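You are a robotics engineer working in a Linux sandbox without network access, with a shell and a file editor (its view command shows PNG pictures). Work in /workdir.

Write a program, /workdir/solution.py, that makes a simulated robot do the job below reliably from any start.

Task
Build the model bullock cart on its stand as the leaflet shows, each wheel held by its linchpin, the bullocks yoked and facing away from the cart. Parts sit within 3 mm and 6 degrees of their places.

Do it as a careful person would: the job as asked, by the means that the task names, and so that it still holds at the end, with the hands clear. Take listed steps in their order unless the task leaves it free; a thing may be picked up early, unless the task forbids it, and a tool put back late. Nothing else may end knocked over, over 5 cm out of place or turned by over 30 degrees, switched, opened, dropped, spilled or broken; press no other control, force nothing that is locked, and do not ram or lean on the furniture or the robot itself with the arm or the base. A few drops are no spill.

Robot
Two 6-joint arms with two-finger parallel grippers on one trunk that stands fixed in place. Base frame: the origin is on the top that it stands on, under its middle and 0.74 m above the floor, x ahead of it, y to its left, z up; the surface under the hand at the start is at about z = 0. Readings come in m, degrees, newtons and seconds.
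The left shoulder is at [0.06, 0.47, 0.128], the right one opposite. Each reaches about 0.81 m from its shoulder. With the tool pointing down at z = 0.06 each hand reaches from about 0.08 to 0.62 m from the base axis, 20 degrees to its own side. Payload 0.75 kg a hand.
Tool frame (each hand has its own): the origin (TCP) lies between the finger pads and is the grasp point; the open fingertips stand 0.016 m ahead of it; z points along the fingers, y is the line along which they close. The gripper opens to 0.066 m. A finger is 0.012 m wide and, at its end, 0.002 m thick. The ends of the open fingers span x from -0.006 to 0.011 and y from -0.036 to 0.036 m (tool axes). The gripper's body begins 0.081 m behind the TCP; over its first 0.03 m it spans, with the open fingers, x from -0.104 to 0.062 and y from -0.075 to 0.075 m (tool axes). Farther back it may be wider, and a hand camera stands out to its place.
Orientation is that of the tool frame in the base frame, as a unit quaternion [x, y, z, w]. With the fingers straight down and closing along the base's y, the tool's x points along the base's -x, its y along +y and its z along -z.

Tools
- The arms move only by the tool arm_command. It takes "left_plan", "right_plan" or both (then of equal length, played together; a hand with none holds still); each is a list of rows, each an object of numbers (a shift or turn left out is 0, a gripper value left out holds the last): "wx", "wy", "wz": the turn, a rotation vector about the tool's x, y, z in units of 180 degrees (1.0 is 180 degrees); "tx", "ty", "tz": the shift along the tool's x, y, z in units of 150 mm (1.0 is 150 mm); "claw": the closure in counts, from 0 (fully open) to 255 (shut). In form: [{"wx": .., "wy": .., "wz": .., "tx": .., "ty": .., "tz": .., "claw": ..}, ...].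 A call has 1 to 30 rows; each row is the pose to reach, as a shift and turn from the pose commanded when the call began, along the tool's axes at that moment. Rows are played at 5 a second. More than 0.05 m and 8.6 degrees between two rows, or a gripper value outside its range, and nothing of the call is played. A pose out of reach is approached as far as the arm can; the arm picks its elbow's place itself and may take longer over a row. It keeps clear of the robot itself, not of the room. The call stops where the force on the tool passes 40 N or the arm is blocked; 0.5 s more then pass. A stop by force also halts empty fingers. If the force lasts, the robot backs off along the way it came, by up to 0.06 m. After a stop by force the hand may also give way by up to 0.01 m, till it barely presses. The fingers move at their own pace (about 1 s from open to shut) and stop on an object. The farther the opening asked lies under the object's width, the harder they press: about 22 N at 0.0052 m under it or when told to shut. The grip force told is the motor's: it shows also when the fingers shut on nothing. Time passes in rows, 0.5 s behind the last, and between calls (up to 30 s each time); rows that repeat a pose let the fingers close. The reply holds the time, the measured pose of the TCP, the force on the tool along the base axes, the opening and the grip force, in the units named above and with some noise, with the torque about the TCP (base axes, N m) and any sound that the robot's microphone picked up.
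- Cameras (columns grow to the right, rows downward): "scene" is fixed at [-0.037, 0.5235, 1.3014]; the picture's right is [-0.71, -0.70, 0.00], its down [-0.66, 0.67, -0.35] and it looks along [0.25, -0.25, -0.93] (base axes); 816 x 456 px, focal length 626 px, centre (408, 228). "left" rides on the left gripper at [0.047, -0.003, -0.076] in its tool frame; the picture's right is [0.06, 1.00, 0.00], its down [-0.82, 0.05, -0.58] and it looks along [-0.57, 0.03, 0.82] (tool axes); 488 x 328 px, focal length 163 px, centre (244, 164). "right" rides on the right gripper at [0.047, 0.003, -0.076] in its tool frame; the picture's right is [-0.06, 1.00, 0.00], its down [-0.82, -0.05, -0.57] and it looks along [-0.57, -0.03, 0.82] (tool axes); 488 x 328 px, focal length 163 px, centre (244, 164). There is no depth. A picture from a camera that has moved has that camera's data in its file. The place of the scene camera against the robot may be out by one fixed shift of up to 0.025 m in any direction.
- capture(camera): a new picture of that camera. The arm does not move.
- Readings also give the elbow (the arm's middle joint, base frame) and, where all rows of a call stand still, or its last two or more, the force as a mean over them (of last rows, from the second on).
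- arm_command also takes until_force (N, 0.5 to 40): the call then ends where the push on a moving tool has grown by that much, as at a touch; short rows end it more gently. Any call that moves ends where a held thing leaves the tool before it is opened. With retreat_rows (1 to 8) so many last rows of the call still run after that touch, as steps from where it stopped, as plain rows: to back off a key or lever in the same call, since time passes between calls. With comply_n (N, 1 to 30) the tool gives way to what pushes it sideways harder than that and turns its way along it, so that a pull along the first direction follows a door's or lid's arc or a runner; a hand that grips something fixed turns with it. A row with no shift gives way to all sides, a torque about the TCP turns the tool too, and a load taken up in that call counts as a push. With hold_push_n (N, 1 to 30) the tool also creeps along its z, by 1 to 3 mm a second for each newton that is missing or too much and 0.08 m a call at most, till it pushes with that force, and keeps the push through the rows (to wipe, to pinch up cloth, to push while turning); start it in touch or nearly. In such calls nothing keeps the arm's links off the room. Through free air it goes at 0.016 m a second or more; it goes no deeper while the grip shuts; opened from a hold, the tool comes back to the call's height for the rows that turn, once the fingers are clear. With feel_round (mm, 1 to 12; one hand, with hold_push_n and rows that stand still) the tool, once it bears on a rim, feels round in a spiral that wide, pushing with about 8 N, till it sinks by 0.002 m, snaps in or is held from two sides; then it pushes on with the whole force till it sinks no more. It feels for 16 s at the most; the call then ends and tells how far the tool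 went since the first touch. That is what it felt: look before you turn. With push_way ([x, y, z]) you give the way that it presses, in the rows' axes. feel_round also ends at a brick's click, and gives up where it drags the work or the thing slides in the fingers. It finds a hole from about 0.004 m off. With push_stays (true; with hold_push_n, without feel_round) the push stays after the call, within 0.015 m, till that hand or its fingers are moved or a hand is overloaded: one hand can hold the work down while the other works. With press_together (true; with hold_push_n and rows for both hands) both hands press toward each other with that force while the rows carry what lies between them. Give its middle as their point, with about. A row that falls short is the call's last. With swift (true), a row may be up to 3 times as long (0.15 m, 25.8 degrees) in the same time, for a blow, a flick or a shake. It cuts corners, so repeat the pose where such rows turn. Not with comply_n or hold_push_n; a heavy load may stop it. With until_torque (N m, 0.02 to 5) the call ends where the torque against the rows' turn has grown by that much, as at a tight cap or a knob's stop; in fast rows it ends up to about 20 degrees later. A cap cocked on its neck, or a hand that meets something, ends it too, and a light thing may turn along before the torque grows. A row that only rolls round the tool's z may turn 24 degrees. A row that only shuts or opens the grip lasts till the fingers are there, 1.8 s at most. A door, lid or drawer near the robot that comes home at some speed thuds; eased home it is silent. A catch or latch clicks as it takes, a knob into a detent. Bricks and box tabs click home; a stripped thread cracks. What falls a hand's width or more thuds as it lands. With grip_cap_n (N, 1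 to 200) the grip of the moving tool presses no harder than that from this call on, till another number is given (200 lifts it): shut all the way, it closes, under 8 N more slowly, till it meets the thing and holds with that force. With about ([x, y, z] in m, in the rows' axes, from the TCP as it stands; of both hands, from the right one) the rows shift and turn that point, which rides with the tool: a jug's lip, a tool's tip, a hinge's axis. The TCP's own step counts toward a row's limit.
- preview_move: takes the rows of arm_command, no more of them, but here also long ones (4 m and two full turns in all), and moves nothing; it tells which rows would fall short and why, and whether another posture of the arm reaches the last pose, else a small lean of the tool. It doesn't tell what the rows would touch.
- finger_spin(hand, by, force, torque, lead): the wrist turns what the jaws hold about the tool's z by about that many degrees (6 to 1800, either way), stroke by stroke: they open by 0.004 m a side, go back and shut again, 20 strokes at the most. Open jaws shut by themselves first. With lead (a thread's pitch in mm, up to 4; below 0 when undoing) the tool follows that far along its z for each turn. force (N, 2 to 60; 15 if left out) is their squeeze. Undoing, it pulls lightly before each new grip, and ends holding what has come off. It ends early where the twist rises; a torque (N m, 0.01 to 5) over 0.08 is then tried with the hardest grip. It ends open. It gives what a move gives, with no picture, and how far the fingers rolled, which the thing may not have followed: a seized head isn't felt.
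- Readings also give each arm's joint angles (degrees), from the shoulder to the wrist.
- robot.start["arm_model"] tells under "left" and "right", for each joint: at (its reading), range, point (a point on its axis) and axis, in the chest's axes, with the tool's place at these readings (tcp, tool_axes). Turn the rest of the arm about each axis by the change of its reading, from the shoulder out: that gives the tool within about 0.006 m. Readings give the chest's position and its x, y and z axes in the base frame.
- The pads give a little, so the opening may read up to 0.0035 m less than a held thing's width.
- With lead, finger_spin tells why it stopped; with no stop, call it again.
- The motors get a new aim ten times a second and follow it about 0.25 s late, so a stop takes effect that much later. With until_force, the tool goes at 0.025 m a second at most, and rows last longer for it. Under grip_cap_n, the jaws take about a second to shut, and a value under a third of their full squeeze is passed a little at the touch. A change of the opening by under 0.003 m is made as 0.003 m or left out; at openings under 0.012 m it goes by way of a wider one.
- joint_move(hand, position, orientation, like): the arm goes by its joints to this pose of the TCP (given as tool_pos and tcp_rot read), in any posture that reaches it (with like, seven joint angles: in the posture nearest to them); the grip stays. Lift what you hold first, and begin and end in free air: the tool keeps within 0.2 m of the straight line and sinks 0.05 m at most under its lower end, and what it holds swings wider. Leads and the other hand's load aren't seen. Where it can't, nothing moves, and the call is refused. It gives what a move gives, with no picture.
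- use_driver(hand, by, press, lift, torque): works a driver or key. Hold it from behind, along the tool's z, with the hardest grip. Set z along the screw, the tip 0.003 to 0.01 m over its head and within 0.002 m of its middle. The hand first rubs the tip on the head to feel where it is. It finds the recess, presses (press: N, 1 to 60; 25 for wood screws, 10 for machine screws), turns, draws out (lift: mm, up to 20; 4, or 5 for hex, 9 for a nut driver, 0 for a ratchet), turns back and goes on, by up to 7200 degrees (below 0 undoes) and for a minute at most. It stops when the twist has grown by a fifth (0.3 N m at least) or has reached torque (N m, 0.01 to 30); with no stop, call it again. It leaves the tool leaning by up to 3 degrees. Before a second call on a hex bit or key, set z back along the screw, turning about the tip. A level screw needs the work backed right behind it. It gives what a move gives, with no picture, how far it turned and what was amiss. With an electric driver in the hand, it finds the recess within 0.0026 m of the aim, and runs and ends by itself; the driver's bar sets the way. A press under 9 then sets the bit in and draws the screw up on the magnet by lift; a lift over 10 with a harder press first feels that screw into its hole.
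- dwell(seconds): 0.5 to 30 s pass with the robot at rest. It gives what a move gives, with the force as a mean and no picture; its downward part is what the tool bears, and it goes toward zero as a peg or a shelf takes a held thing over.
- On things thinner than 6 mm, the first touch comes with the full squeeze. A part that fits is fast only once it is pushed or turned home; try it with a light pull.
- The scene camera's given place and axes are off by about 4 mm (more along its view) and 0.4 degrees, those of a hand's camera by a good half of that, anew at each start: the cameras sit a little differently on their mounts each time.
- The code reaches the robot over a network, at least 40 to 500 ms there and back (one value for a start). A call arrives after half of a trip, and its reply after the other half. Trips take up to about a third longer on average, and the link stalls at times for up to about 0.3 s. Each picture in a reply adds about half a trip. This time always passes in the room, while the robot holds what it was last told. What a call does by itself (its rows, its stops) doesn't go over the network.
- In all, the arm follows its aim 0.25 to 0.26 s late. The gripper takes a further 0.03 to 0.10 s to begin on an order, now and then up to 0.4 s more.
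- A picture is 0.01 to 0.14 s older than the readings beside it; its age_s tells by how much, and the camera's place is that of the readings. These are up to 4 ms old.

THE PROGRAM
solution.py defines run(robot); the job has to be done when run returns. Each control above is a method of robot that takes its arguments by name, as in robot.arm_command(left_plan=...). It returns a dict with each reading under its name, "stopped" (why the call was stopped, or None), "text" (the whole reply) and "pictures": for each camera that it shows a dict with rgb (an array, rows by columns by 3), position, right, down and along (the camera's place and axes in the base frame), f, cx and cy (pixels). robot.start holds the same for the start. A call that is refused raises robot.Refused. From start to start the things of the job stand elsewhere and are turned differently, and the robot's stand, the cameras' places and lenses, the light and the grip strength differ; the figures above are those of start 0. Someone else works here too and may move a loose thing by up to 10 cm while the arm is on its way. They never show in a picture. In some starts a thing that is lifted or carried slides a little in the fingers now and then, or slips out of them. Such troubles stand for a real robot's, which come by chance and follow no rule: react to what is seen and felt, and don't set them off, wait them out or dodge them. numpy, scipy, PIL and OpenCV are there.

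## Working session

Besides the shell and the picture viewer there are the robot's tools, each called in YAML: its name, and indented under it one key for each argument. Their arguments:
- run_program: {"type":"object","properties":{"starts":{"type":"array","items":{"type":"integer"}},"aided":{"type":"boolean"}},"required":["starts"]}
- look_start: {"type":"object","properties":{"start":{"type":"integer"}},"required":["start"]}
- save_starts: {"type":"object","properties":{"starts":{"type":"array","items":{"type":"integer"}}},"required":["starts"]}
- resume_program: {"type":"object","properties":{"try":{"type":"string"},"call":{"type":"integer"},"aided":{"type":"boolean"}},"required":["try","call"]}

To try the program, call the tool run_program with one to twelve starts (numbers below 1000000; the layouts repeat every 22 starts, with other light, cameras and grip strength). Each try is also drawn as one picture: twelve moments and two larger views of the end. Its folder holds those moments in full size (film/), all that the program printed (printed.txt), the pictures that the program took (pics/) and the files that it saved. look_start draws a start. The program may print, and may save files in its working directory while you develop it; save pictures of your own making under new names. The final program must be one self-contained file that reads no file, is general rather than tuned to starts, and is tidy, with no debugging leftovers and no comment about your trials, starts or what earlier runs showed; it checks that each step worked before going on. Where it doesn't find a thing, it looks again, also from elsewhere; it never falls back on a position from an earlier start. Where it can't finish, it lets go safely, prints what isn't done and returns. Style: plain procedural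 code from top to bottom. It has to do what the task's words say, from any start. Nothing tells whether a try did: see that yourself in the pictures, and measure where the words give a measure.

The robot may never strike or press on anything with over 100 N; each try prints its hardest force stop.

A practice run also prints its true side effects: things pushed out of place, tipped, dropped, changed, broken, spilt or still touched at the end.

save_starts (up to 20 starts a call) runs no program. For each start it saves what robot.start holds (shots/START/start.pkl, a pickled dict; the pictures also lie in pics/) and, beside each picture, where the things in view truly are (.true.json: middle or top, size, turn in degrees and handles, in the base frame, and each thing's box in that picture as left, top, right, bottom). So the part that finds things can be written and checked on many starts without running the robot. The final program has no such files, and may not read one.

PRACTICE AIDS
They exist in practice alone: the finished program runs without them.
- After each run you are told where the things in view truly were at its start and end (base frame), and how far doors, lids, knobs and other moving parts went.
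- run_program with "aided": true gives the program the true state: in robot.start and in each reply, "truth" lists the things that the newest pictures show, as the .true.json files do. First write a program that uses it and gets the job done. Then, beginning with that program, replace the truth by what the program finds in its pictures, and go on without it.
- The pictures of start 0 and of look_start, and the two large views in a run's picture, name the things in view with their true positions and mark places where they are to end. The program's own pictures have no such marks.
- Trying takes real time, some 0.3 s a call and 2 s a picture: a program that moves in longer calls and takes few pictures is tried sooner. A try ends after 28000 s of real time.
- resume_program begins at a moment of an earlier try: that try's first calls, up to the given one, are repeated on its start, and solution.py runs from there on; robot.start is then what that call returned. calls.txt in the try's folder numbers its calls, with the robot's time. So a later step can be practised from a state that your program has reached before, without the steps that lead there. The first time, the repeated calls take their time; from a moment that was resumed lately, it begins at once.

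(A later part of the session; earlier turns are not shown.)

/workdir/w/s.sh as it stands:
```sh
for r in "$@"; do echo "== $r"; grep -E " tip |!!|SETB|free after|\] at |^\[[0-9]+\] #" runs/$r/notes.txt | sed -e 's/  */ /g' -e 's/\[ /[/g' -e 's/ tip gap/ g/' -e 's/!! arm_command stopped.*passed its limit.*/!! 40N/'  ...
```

```bash
cd /workdir && sh w/s.sh 059_start14
```

```text
== 059_start14
[137] # stuck [-115.84 21.58 0.41] 0.40
[145] # hover 0 [0.6 0.6] [0.44 -0.28 0.43 0.09 0.35 0.37]
[149] down [-0.3 0.1 -1.3] g 28 F [1 -2 16] pin [218 465 20] t1 B [334 445] -89
[151] fingers g 24 F [-4 -1 14] pin [218 465 20] t1 B [334 445] -89
[152] !! 40N
[154] !! 40N
[156] down [-0.2 -0.1 0. ] g 20 F [2 0 -1] pin [218 466 20] t1 B [334 445] -89
[157] fingers g 20 F [2 0 -1] pin [218 465 20] t1 B [334 445] -89
[159] fingers g 16 F [-5 0 0] pin [220 464 20] t1 B [336 445] -89
[161] fingers g 22 F [6 0 -5] pin [220 464 20] t0 B [336 445] -89
[163] fingers g 28 F [3 0 -2] pin [220 464 20] t0 B [336 445] -89
[168] down [0.2 -0.2 -0.8] g 26 F [-3 0 21] pin [220 464 20] t1 B [336 445] -89
[171] hold [-114.1 21.4 1. ] 0.50 g 26 F [-2 0 22] pin [220 464 20] t0 B [336 445] -89
[174] hold [-115.2 22.9 1.2] 1.60 g 26 F [-3 0 22] pin [220 464 20] t0 B [336 445] -89
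[177] hold [-114.7 22.8 1.2] 1.10 g 26 F [-2 0 22] pin [220 464 20] t0 B [336 445] -89
[180] hold [-115. 23. 1.1] 1.80 g 26 F [-2 0 22] pin [221 464 20] t0 B [336 445] -89
[183] hold [-114.7 23. 1.1] 1.50 g 26 F [-2 0 23] pin [221 464 20] t0 B [336 445] -89
[186] hold [-114.6 23. 1. ] 1.50 g 26 F [-1 0 22] pin [221 464 20] t1 B [336 445] -89
[189] hold [-113.9 22.6 0.9] 0.60 g 26 F [-3 1 23] pin [221 464 20] t1 B [336 445] -89
[192] hold [-113.8 22.9 1.1] 0.90 g 26 F [-2 0 22] pin [221 464 20] t1 B [336 445] -89
[195] hold [-114. 23.5 1.1] 3.00 g 26 F [-1 1 22] pin [222 464 20] t0 B [336 445] -89
[198] hold [-113.9 23.2 0.8] 1.90 g 26 F [-2 0 21] pin [222 464 20] t0 B [336 445] -89
[200] off g 28 F [0 1 -7] pin [222 465 20] t1 B [336 445] -89
[205] found [221.3 464.6 20.4] 0.60 g 28 F [-6 0 1] pin [222 464 20] t2 B [336 445] -89
[207] # stuck [-112.79 22.65 0.98] 0.79
[216] # hover 0 [0.58 0.58] [0.11 -0.31 1.53 -0.16 0.06 -0.09]
[219] down [0.3 0. -0.4] g 27 F [-1 -1 17] pin [222 465 20] t0 B [336 445] -89
[221] fingers g 23 F [-5 -1 14] pin [222 465 20] t0 B [336 445] -89
[222] !! 40N
[224] !! 40N
[226] down [-0.2 0.4 0.2] g 20 F [-2 0 0] pin [223 464 20] t2 B [336 445] -89
[227] fingers g 20 F [-2 0 0] pin [223 464 20] t2 B [336 445] -89
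[229] fingers g 16 F [-7 1 2] pin [226 463 20] t1 B [339 444] -89
[231] fingers g 21 F [4 -1 1] pin [226 463 20] t0 B [339 444] -89
[233] fingers g 28 F [7 0 -1] pin [226 463 20] t1 B [339 444] -89
[238] down [0.6 0.3 -0.6] g 27 F [-6 0 23] pin [226 463 20] t0 B [339 444] -89
[241] hold [-112.6 23. 1. ] 1.60 g 27 F [-5 1 23] pin [226 463 20] t2 B [339 444] -89
[244] hold [-112.4 23. 1. ] 1.00 g 27 F [-5 1 24] pin [226 463 20] t1 B [339 444] -89
[247] hold [-111.6 19.4 1.1] 0.70 g 27 F [-1 -1 22] pin [227 463 20] t0 B [339 444] -89
[250] hold [-111.4 19.2 1.1] 0.40 g 27 F [-1 0 22] pin [227 463 20] t0 B [339 444] -89
[253] hold [-111.4 19.2 1.2] 0.80 g 27 F [-1 0 23] pin [227 463 20] t0 B [339 444] -89
[256] hold [-111.3 19.2 1.2] 1.10 g 27 F [0 0 22] pin [227 463 20] t0 B [339 444] -89
[259] hold [-111. 19.3 1.2] 1.60 g 27 F [-1 0 21] pin [228 463 20] t1 B [339 444] -89
[262] hold [-110.8 19.5 1.4] 1.70 g 27 F [0 0 22] pin [228 463 20] t1 B [339 444] -89
[265] hold [-110.8 19.5 1.5] 1.80 g 27 F [-1 0 24] pin [228 463 20] t1 B [339 444] -89
[268] hold [-110.4 19.3 1.1] 1.00 g 27 F [-1 0 22] pin [228 463 20] t0 B [339 444] -89
[270] off g 28 F [0 -1 -6] pin [229 463 20] t1 B [339 444] -89
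[275] found [227.7 463.1 19.8] 0.70 g 28 F [1 0 4] pin [229 463 20] t2 B [339 444] -89
```

```bash
cd /workdir; ls src w dev; wc -l src/*; cat src/p8y_stuck.py
```

```text
dev:
__pycache__
ba.py
ba2.py
ba3.py
c1.py
c2.py
c3.py
c4.py
c5.py
c6.py
cal.py
drv.py
harness.py
kin.py
lib.py
models.py
par.py
rect.py
stuck.py
t1.py
t2.py
t3.py
t4.py
t5.py
t6.py
t7.py
t8.py
t9.py
vis.py

src:
head.txt
p1_geometry.py
p2_shapes.py
p3_edges.py
p4_filter.py
p5_motion.py
p6_looking.py
p6x_search.py
p7_planning.py
p8_actions.py
p8x_pins.py
p8y_stuck.py
p9_job.py

w:
M0.pkl
M1.pkl
a.png
a0.png
a1.png
a2.png
a3.png
a_left.png
a_right.png
b.png
b1.py
ba8.pkl
ba8b.pkl
ba8c.pkl
ba_bed.png
ba_bullock.png
ba_doll.png
ba_pin.png
ba_rail.png
ba_wheel.png
ba_yoke.png
base.pkl
bb.sh
bench.pkl
bench.py
build.py
cal8.pkl
col.pkl
col.py
col2.py
d1.py
d2.py
d_a.pkl
d_b.pkl
dd.sh
e1.py
e2.py
e3.py
e4.py
e5.py
e6.py
ev.py
f1.py
fin.py
grid.py
ims_10.pkl
ims_12.pkl
ims_15.pkl
ims_3.pkl
ims_4.pkl
ims_7.pkl
kb.py
kb_018_start0.pkl
kb_018_start1.pkl
kb_018_start2.pkl
kin0.pkl
kin12.pkl
ko.pkl
ko.py
ko2.py
ko3.pkl
ko3.py
ko4.py
l.py
last.py
mask.png
mk.sh
mkbench.py
mont.py
mv.py
n.sh
o0.txt
o1.txt
out.py
p1.py
par.pkl
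par_bed.pkl
par_bullock.pkl
par_doll.pkl
par_pin.pkl
par_rail.pkl
par_wheel.pkl
par_yoke.pkl
prof.out
pt.py
pt2.py
q1.py
q2.py
q3.py
q4.py
q5.py
q6.py
q7.py
q8.py
replay.py
rp.py
s.sh
s0_left.png
s0_right.png
s0_scene.png
src_c2
src_c3
src_c4
src_c5
src_c6
src_c7
src_old
sub.py
t.py
tab.py
tri.py
v.py
var.py
wide.py
x.py
y.py
z.py
z1.py
z2.py
     6 src/head.txt
   197 src/p1_geometry.py
   117 src/p2_shapes.py
   266 src/p3_edges.py
   140 src/p4_filter.py
   316 src/p5_motion.py
   208 src/p6_looking.py
   258 src/p6x_search.py
   304 src/p7_planning.py
   274 src/p8_actions.py
    68 src/p8x_pins.py
   126 src/p8y_stuck.py
    85 src/p9_job.py
  2365 total


# ---------------------------------------------------------------- freeing a linchpin that is stuck in its board
# A pin that is driven into the wood beside the holes cannot be pulled: the board comes with it. It does
# give way along the board, so it is tipped over, and then its head is pressed down to lever the shaft out.

BOARD_TOP, COLLAR = 14 * MM, 12.7 * MM * Z
PIN_HOLES = np.array([(-80, 20), (-80, 80), (80, -20), (80, -80)]) * MM


def tilt_of(pin):
    return np.arccos(np.clip(place_of(pin)[2, 2], -1, 1))


def board_holding(part):
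    """The board in whose wood a part is stuck, if it is."""
    for board in world.landmarks[1:]:
        tip = relative(board, part)[0][:3, 3]
        buried = (abs(tip) < (0.145, 0.13, BOARD_TOP - 1 * MM)).all() and tilt_of(part) < 75 * DEG
        in_hole = tilt_of(part) < 12 * DEG and norm(PIN_HOLES - tip[:2], axis=1).min() < 8 * MM
        if part.form is PIN and buried and not in_hole:
            return board
    return None


def foot_of(pin, board):
    """A frame on the board under a pin's collar, with x along the board as the pin leans or else ahead."""
    top, pose = place_of(board) @ frame(BOARD_TOP * Z), place_of(pin)
    along = top[:3, 0] * np.sign(top[:3, 0] @ (pose[:3, 2] + 0.25 * X))
    return frame(np.r_[apply(pose, COLLAR)[:2], top[2, 3]], np.c_[along, np.cross(Z, along), Z])


def hover_at(pin, board, tools, gap):
    """Brings a hand down to the best of some poses in the frame of a pin's foot."""
    def tool(height):
        return frame(height * MM * Z) @ foot_of(pin, board) @ tools[choice]

    scene = obstacles(pin)
    costs = np.array([reach_costs(arm, scene, foot_of(pin, board) @ tools, gap, 25 * MM * Z) for arm in world.arms])
    if np.isinf(costs.min()):
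        raise Setback("no room to work the %s loose" % pin.name)
    side, choice = np.unravel_index(costs.argmin(), costs.shape)
    arm = world.arms[side]
    park(arm.other)
    set_gap(arm, max(gap, 12 * MM))
    travel(arm, tool(32))
    settle(arm, line_between(arm, tool(32), tool(22)), FINGERTIPS, 0.6, 1.5 * MM, 3)
    if look(arm, pin) is False:
        raise Setback("the %s is not where it was" % pin.name)
    set_gap(arm, gap)
    settle(arm, line_between(arm, tool(20), tool(0)), FINGERTIPS, 0.8, 0.7 * MM, 4)
    note("# hover", choice, costs[side], to_twist(inv(tool(0)) @ place_of(arm)) * U6)
    return arm


def bear_down(arm, way, force):
    """Moves the hand along a way in short steps, until it pushes down with some force."""
    here = place_of(arm)
    line = line_between(arm, here, frame(way) @ here, 1 * MM)
    for command in command_for(arm, line[1:], np.sign(line[-1] - line[0])):
        if arm.push > force or not play(arm, [command] * 2):
            break
    probe("down", (place_of(arm) - here)[:3, 3] / MM)  # dev


def work_fingers(arm, gaps, closing):
    """Opens or closes the fingers in steps, while the one at the front stays pressed on the board."""
    for gap in gaps:
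        step = readings_for(arm, frame(closing * (arm.gap - gap) / 2) @ place_of(arm)) - arm.joints
        if not play(arm, [arm.command + step] * 3, gap):
            bear_down(arm, -10 * MM * Z, 14)
        probe("fingers")  # dev


def draw_out(pin, board):
    """One finger holds the board down before the pin, while the other tips its head and then grips it."""
    wide, lean = 28 * MM, turn(Y, 20 * DEG)
    between = frame(np.array([13, 0, 2.5]) * MM) @ lean @ frame(-wide / 2 * X)
    arm = hover_at(pin, board, between @ np.array([grip.tool for grip in grips((0, 0, 0), X, -Z, 0, [0], 0)]), wide)
    closing = (foot_of(pin, board) @ lean)[:3, 0]
    bear_down(arm, -14 * MM * Z, 14)
    work_fingers(arm, np.array([24, 20, 16, 22, 28]) * MM, closing)
    bear_down(arm, -10 * MM * Z, 18)
    for _ in range(10):
        world.robot.dwell(seconds=8)
        disturb(pin, 1.5)
        seen = look(arm, pin)
        probe("hold", relative(board, pin)[0][:3, 3] / MM, tilt_of(pin) / DEG)  # dev
        if seen and relative(board, pin)[0][2, 3] > BOARD_TOP - 3 * MM:
            work_fingers(arm, np.array([22, 16]) * MM, closing)
            play(arm, [arm.command] * 4, 0)
            probe("shut")  # dev
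            shift(arm, 7 * MM * Z)
            probe("lifted")  # dev
            set_gap(arm, wide)
            break
    shift(arm, 35 * MM * Z)
    probe("off")  # dev


def press_flat(pin, board):
    """Presses on the head of a leaning pin with the groove between the fingertips."""
    aside = (-1) ** pin.presses * 1.2
    tools = [grip.tool for grip in grips((15, aside, 22), Y, -Z, 0, [0], 0)]
    arm = hover_at(pin, board, np.array(tools), 3 * MM)
    bear_down(arm, foot_of(pin, board)[:3, :3] @ (-5 * MM, 0, -14 * MM), 25)
    shift(arm, 35 * MM * Z)
    pin.presses += 1


def work_loose(pin, board):
    """Takes the next step in freeing a pin, and finds it again."""
    note("# stuck", relative(board, pin)[0][:3, 3] / MM, tilt_of(pin) / DEG)
    axes = frame(axes=foot_of(pin, board)[:3, :3])
    tipped = [axes @ turn(Y, tilt * DEG) for tilt in (15, 27, 39, 49, 57)]
    tipped = [frame((BOARD_TOP + 5.8 * MM - SUPPORT) * Z) @ pose @ frame(-PIN.middle) for pose in tipped]
    for part in world.parts:
        if part.form is PIN:
            part.rests = resting_poses(PIN, part.twins, part.kind.rests) + tipped
    try:
        (draw_out if tilt_of(pin) < 35 * DEG else press_flat)(pin, board)
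    finally:
        disturb(board, 3)
        world.knocks = 0
    find(pin, [])
    probe("found", middle_of(pin) / MM, tilt_of(pin) / DEG)  # dev
```

```bash
cd /workdir; cat dev/stuck.py; cat w/s.sh; cat solution.py
```

```text
from harness import *
S=Record()
def sunk():
    T=[t for t in world.robot.truth if 'linchpin' in t['name']]
    return min(T,key=lambda t:norm(np.array(t['centre'])-S.at),default=None)
def rep(tag):
    a=world.arms[0]; take_picture(a); r=world.robot.last; t=sunk(); b=[t for t in world.robot.truth if 'wheel board' in t['name']]
    f=lambda t:f"{np.round(np.array(t['centre'])*1e3).astype(int)} t{t['tilt']} y{t['yaw']:.0f}"
    if t and norm(np.array(t['centre'])-S.at)<.045: S.at=np.array(t['centre'])
    else: t=None
    note(tag,"tip","gap %.1f"%(a.gap/MM),"F",np.round(r["left_force"]).astype(int),"pin",f(t) if t else None,"board",f(b[0]) if b else None)
    return t
def begin(robot):
    B=quick(robot)
    pins=[p for p in world.parts if p.form is PIN and p.known and place_of(p)[2,2]>.9]
    S.pin=max(pins,key=lambda p:middle_of(p)[1]); S.at=middle_of(S.pin); inspect(S.pin); checkpoint('begun'); return S.pin
def refresh():
    """put the pin and the board where they truly are, then look"""
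    a=world.arms[0]; pin=S.pin
    if a.held: a.held=None
    rep('refresh'); t=sunk(); put(pin,frame(np.array(t['centre'])-.0185*Z),spread(1.5,.5))
    for t in world.robot.truth:
        if 'wheel board' in t['name']: put(world.landmarks[1],truth_pose(t),spread((1.5,1.5,.3),(.05,.05,.7)))
        if t['name'] in('cart wheel','white toy bullock'):
            b=min(world.parts,key=lambda b:norm(middle_of(b)-t['centre']))
            if b.known: put(b,truth_pose(t),spread(1.5,1.5))
    inspect(pin)
def hover(point,closing,toward,lean,depth,width=11.5,spare=10):
    a=world.arms[0]; pin=S.pin; base=frame(place_of(pin)[:3,3])
    G=grips(point,closing,toward,width,[lean],depth,0,spare)
    g=min(G,key=lambda g:strain(a,base@g.tool)); return grip_like(g,tool=inv(place_of(pin))@base@g.tool)
def go(tools,**kw):
    a=world.arms[0]; path=[command_for(a,readings_for(a,t)) for t in tools]; return play(a,path+path[-1:],**kw)
def about(c,axis,deg): return frame(c)@turn(axis,deg*DEG)@frame(-c)
def leave():
    a=world.arms[0]; set_gap(a,.03); a.held=None; attach(S.pin,None); shift(a,Z*.04)
def axes_of_board(sign=1):
    bx=place_of(world.landmarks[1])[:3,0]; bx=bx*np.sign(bx[0])*sign; return bx,np.cross(Z,bx)
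def foot(sign=1):
    bx,by=axes_of_board(sign); return frame(np.r_[middle_of(S.pin)[:2],.014],np.c_[bx,by,Z])
def best(tools,gap,way=Z*.028):
    a=world.arms[0]; c=reach_costs(a,obstacles(),np.array(tools),gap,way); note('costs',np.sort(c)[:4]); assert np.isfinite(c.min()); return tools[c.argmin()]
def reach(rel,gap,way=Z*.028):
    """bring the open hand to a pose given in the frame of the pin's foot"""
    a=world.arms[0]; pin=S.pin; T=lambda o:frame(way*o)@foot()@rel
    set_gap(a,gap); travel(a,T(1.3)); look(a,pin); settle(a,line_between(a,T(1.3),T(.8)),FINGERTIPS,.6,1.5*MM,3); look(a,pin)
    for _ in range(3):
        line=line_between(a,T(.9),T(0))
        if off_line(a,line,FINGERTIPS,.8)<.9*MM: break
        settle(a,line,FINGERTIPS,.8,.7*MM,5); look(a,pin)
    note('at',to_twist(inv(T(0))@place_of(a))*U6,place_of(a)[:3,:3].T.ravel())
def choose(rels,gap,way=Z*.028):
    a=world.arms[0]; c=reach_costs(a,obstacles(),foot()@np.array(rels),gap,way); note('costs',np.sort(c)[:4]); return rels[c.argmin()]
def wait(s): r=world.robot.dwell(seconds=s); take_readings(r)
CP={1:131,8:131,14:133,17:134,21:142}; AT={1:(215,528),8:(310,524),14:(217,465),17:(206,532),21:(221,520)}
def again(robot,at=None):
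    n=start_no(); reboot(robot,f'042_start{n}',CP[n]); S.at=np.r_[at or AT[n],20]*MM
    S.pin=min([p for p in world.parts if p.form is PIN],key=lambda p:norm(middle_of(p)-S.at))
    S.board=min(world.landmarks[1:],key=lambda b:norm(middle_of(b)-S.at)); world.landmarks[1:]=sorted(world.landmarks[1:],key=lambda b:b is not S.board)
    inspect(S.pin)
def press_offset(arm,q,point,force):
    tool,points,directions=linkage(arm.side,q); levers=(np.cross(apply(tool,point)-points,-Z)*directions).sum(1)
    return levers*(0,1.97,1.46,5.3,2.4,0)*DEG*force/15
FACES={'outer+':(np.c_[Y,X,-Z],(3.7,.8,15.7),26),'outer-':(np.c_[-Y,-X,-Z],(3.7,-.8,15.7),26),'near':(np.c_[-X,Y,-Z],(-1.4,0,15.7),20),'far':(np.c_[X,-Y,-Z],(8.9,0,15.7),11)}
def lever(face,sign,d,force,start,end,step=4):
    a=world.arms[0]; pin=S.pin; R,pivot,flare=FACES[face]; pivot=np.array(pivot)*MM
    def T(lean,up=0): return F@frame(np.array([-d,0,up])*MM)@turn(Y,lean*DEG)@frame(np.zeros(3),R)@frame(-pivot)
    F=foot(sign); note('#strain',[strain(a,T(l)).round(1) for l in (start,(start+end)/2,end)],'clear',[(clearances(obstacles(pin),T(l,1),hand_balls(0)[30:]).min()/MM).round(1) for l in (start,end)],joints_at('left',T(end))/DEG)
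    set_gap(a,.002); travel(a,T(start,35)); look(a,pin); F=foot(sign)
    settle(a,line_between(a,T(start,30),T(start,4)),FINGERTIPS,1,.7*MM,4); look(a,pin); F=foot(sign); rep('before')
    up=0; last=a.joints
    for k,lean in enumerate([start]*2+list(np.arange(start+step,end+.1,step))):
        q=readings_for(a,T(lean,up)); ways=np.sign(q-last)*(abs(q-last)>.002); last=q
        c=command_for(a,q,ways*(k>1))+press_offset(a,q,pivot,force)
        ok=play(a,[c,c]); at=apply(inv(F)@place_of(a),pivot)/MM; up=at[2]
        t=rep(f'{lean:.0f} piv {at.round(1)}')
        if t and t['tilt']>80: break
    shift(a,Z*.04); set_gap(a,.04); rep('off')
def true_state(sign):
    """tilt and centre from the truth, in the board's foot frame"""
    t=rep('state')
    if not t: inspect(S.pin); t=rep('state')
    return t['tilt'],np.array(t['centre'])
def press(sign,tilt,c,gap=5,steps=8,over=2,h=32,lean=0):
    a=world.arms[0]; bx,by=axes_of_board(sign); F=frame(np.r_[c[:2],.014],np.c_[bx,by,Z])
    u=lambda t:np.array([np.sin(t*DEG),0,np.cos(t*DEG)]); n=lambda t:np.array([np.cos(t*DEG),0,-np.sin(t*DEG)])
    P=(-5.8*u(tilt)+2.75*n(tilt))*(1,0,0)
    rim=lambda t:P+21.4*u(t)-(2.75+np.sqrt(36-gap**2/4))*n(t)
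    def T(t,up=0): return F@frame((rim(t)+Z*up)*MM)@turn(Y,lean*DEG)@frame(np.zeros(3),np.c_[-X,Y,-Z]*(sign,sign,1))@frame(-TIP*MM)
    put(S.pin,F@frame(P*MM)@turn(Y,tilt*DEG)@frame(np.array([-2.75,0,-12.7])*MM),spread(1,2))
    set_gap(a,gap*MM); travel(a,T(tilt,30)); look(a,S.pin)
    settle(a,line_between(a,T(tilt,25),T(tilt,4)),FINGERTIPS,1,.7*MM,4); rep('over')
    last=a.joints
    for t in np.linspace(tilt,90,steps+1):
        q=readings_for(a,T(t,-over)); ways=np.sign(q-last)*(abs(q-last)>.002); last=q
        c=command_for(a,q,ways)
        ok=play(a,[c,c]); at=apply(inv(T(t))@place_of(a),TIP*MM)/MM-TIP
        rep(f'{t:.0f} off {at.round(1)}')
        if not ok: break
    shift(a,Z*.04); set_gap(a,.04); rep('off')
def later(robot,run,call,at):
    reboot(robot,run,call); S.at=np.r_[at,20]*MM
    S.pin=min([p for p in world.parts if p.form is PIN],key=lambda p:norm(middle_of(p)-S.at))
    S.board=min(world.landmarks[1:],key=lambda b:norm(middle_of(b)-S.at)); world.landmarks[1:]=sorted(world.landmarks[1:],key=lambda b:b is not S.board)
def tap(sign,tilt,c,down,forward,gap=4,across=False,step=2,lean=0,ahead=2):
    a=world.arms[0]; bx,by=axes_of_board(sign); F=frame(c,np.c_[bx,by,Z])
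    u=lambda t:np.array([np.sin(t*DEG),0,np.cos(t*DEG)]); n=lambda t:np.array([np.cos(t*DEG),0,-np.sin(t*DEG)])
    rim=15.6*u(tilt)-np.sqrt(36-gap**2/4)*n(tilt)+X*ahead
    R=np.c_[Y,X,-Z] if across else np.c_[-X,Y,-Z]*(sign,sign,1)
    def T(d): return F@frame((rim-Z*d+X*forward*max(d,0))*MM)@turn(Y,lean*DEG)@frame(np.zeros(3),R)@frame(-TIP*MM)
    put(S.pin,F@turn(Y,tilt*DEG)@frame(np.array([0,0,-18.5])*MM),spread(1,2))
    set_gap(a,gap*MM)
    if norm(place_of(a)[:3,3]-T(-25)[:3,3])>.02 or place_of(a)[:3,0]@T(0)[:3,0]<.9: travel(a,T(-30))
    look(a,S.pin); settle(a,line_between(a,T(-28),T(-10)),FINGERTIPS,1,1*MM,3); rep('over')
    for d in np.arange(0,down+.1,step):
        q=readings_for(a,T(d)); c=command_for(a,q,np.sign(q-readings_for(a,T(d-1))))
        ok=play(a,[c,c]); at=apply(inv(T(d))@place_of(a),TIP*MM)/MM-TIP
        rep(f'{d:.0f} off {at.round(1)}')
        if not ok: break
    wait(1); rep('waited')
    shift(a,Z*.035); set_gap(a,.03)
def resync():
    a=world.arms[0]; take_readings(world.robot.last)
    for a in world.arms: renew_command(a)
def hunt():
    a=world.arms[0]
    for p in [(.22,.52),(.18,.62),(.18,.36),(.38,.5),(.3,.68),(.2,.2)]:
        pictures_of(np.r_[p,.02],[a],.22); P=[t for t in world.robot.truth if 'linchpin' in t['name']]
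        note('# hunt',p,[(np.round(np.array(t['centre'])*1e3).tolist(),t['tilt']) for t in P])
        if len(P)>1 or P and norm(np.array(P[0]['centre'])-S.at)<.03: break
def pinch(sign,tilt,c,h,depth,moves,cap=200,lean=0,gap=21):
    """moves: (forward, up, turn) about the pinch"""
    a=world.arms[0]; bx,by=axes_of_board(sign); F=frame(c,np.c_[bx,by,Z]); u=np.array([np.sin(tilt*DEG),0,np.cos(tilt*DEG)])
    R=np.c_[-X,Y,-Z]*(sign,sign,1)
    def T(x=0,z=0,t=0): return F@frame(((h-18.5)*u+(x,0,z))*MM)@turn(Y,(lean+t)*DEG)@frame(np.zeros(3),R)@frame((depth*Z-TIP)*MM)
    put(S.pin,F@turn(Y,tilt*DEG)@frame(np.array([0,0,-18.5])*MM),spread(1,3))
    set_gap(a,gap*MM); travel(a,T(0,30)); look(a,S.pin); rep('above')
    c2=middle_of(S.pin); note('# est',c2/MM,np.arccos(place_of(S.pin)[2,2])/DEG); F[:3,3]=c2
    settle(a,line_between(a,T(0,25),T()),FINGERTIPS,1,.7*MM,4); rep('at')
    set_gap(a,0,**({} if cap==200 else dict(grip_cap_n=cap))); rep('shut'); last=readings_for(a,T())
    for m in moves:
        q=readings_for(a,T(*m)); c=command_for(a,q,np.sign(q-last)); last=q
        ok=play(a,[c,c]); at=apply(inv(T(*m))@place_of(a),TIP*MM)/MM-TIP
        t=rep(f'{m} off {at.round(1)}'.replace(', ',','))
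        if a.gap<2*MM: break

def spot(sign,tilt=58,mm=8):
    """find the leaning pin near where it was"""
    pin=S.pin; disturb(S.board,2); bx,by=axes_of_board(sign)
    F=frame(np.r_[middle_of(pin)[:2],.0195],np.c_[bx,by,Z])
    put(pin,F@turn(Y,tilt*DEG)@frame(np.array([0,0,-18.5])*MM),spread((mm,mm/2,1),(4,12,4)))
    ok=[inspect(pin),inspect(pin)]; note('# spot',ok,middle_of(pin)/MM,tilt_of(pin),'board',middle_of(S.board)/MM); rep('spot')
def flatten(sign,stages,gap=4,h=30,lean=0,across=False):
    a=world.arms[0]; pin=S.pin; bx,by=axes_of_board(sign); R=np.c_[Y,X,-Z] if across else np.c_[-X,Y,-Z]*(sign,sign,1)
    def T(z,x=0): return frame(np.r_[apply(place_of(pin),Z*h*MM)[:2],apply(place_of(S.board),Z*.014)[2]],np.c_[bx,by,Z])@frame(np.array([x,0,z])*MM)@turn(Y,lean*DEG)@frame(np.zeros(3),R)@frame(-TIP*MM)
    set_gap(a,12*MM); travel(a,T(48)); look(a,pin); settle(a,line_between(a,T(45),T(26)),FINGERTIPS,1,1*MM,3); look(a,pin)
    set_gap(a,gap*MM); settle(a,line_between(a,T(40),T(23)),FINGERTIPS,1,.7*MM,3); rep('over'); note('# pin',middle_of(pin)/MM,tilt_of(pin))
    q=readings_for(a,T(23)); ways=np.sign(readings_for(a,T(10))-q)
    for z,x,n in stages:
        c=command_for(a,readings_for(a,T(z,x)),ways); ok=play(a,list(np.linspace(a.command,c,n+1)[1:])+[c]); at=apply(inv(T(z,x))@place_of(a),TIP*MM)/MM-TIP; t=rep(f'{z} {at.round(1)}')
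        if t and t['tilt']>80 or not ok: break
    shift(a,Z*.035); set_gap(a,.03); rep('up')
def trial(robot,run=None,call=None,at=None,rounds=6):
    n=start_no(); later(robot,run or f'042_start{n}',call or CP[n],at or AT[n]); pin=S.pin
    for k in range(rounds):
        try:
            confirm(pin); b=board_holding(pin)
            if not b: say('free after',k,middle_of(pin)/MM,tilt_of(pin)/DEG); break
            checkpoint('stuck'); work_loose(pin,b)
        except Setback as s: note('# SETB',s)
    checkpoint('end')
def hold(force,times,secs):
    pin=S.pin; board=board_holding(pin); wide,lean=27*MM,turn(Y,20*DEG); between=frame(np.array([12,0,2.5])*MM)@lean@frame(-wide/2*X)
    arm,tool=hover_at(pin,board,between@np.array([g.tool for g in grips((0,0,0),X,-Z,0,[0],0)]),wide)
    PROBE[0]=False; bear_down(arm,tool,-14*MM*Z,force,1*MM); PROBE[0]=True
    for k in range(times): wait(secs); probe('hold')
for r in "$@"; do echo "== $r"; grep -E " tip |!!|SETB|free after|\] at |^\[[0-9]+\] #" runs/$r/notes.txt | sed -e 's/  */ /g' -e 's/\[ /[/g' -e 's/ tip gap/ g/' -e 's/!! arm_command stopped.*passed its limit.*/!! 40N/' | cut -c1-${W:-125}; done
import sys; sys.path.insert(0,'/workdir/dev')
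from stuck import *
def run(robot):
  try: trial(robot,rounds=2)
  finally: save()
```

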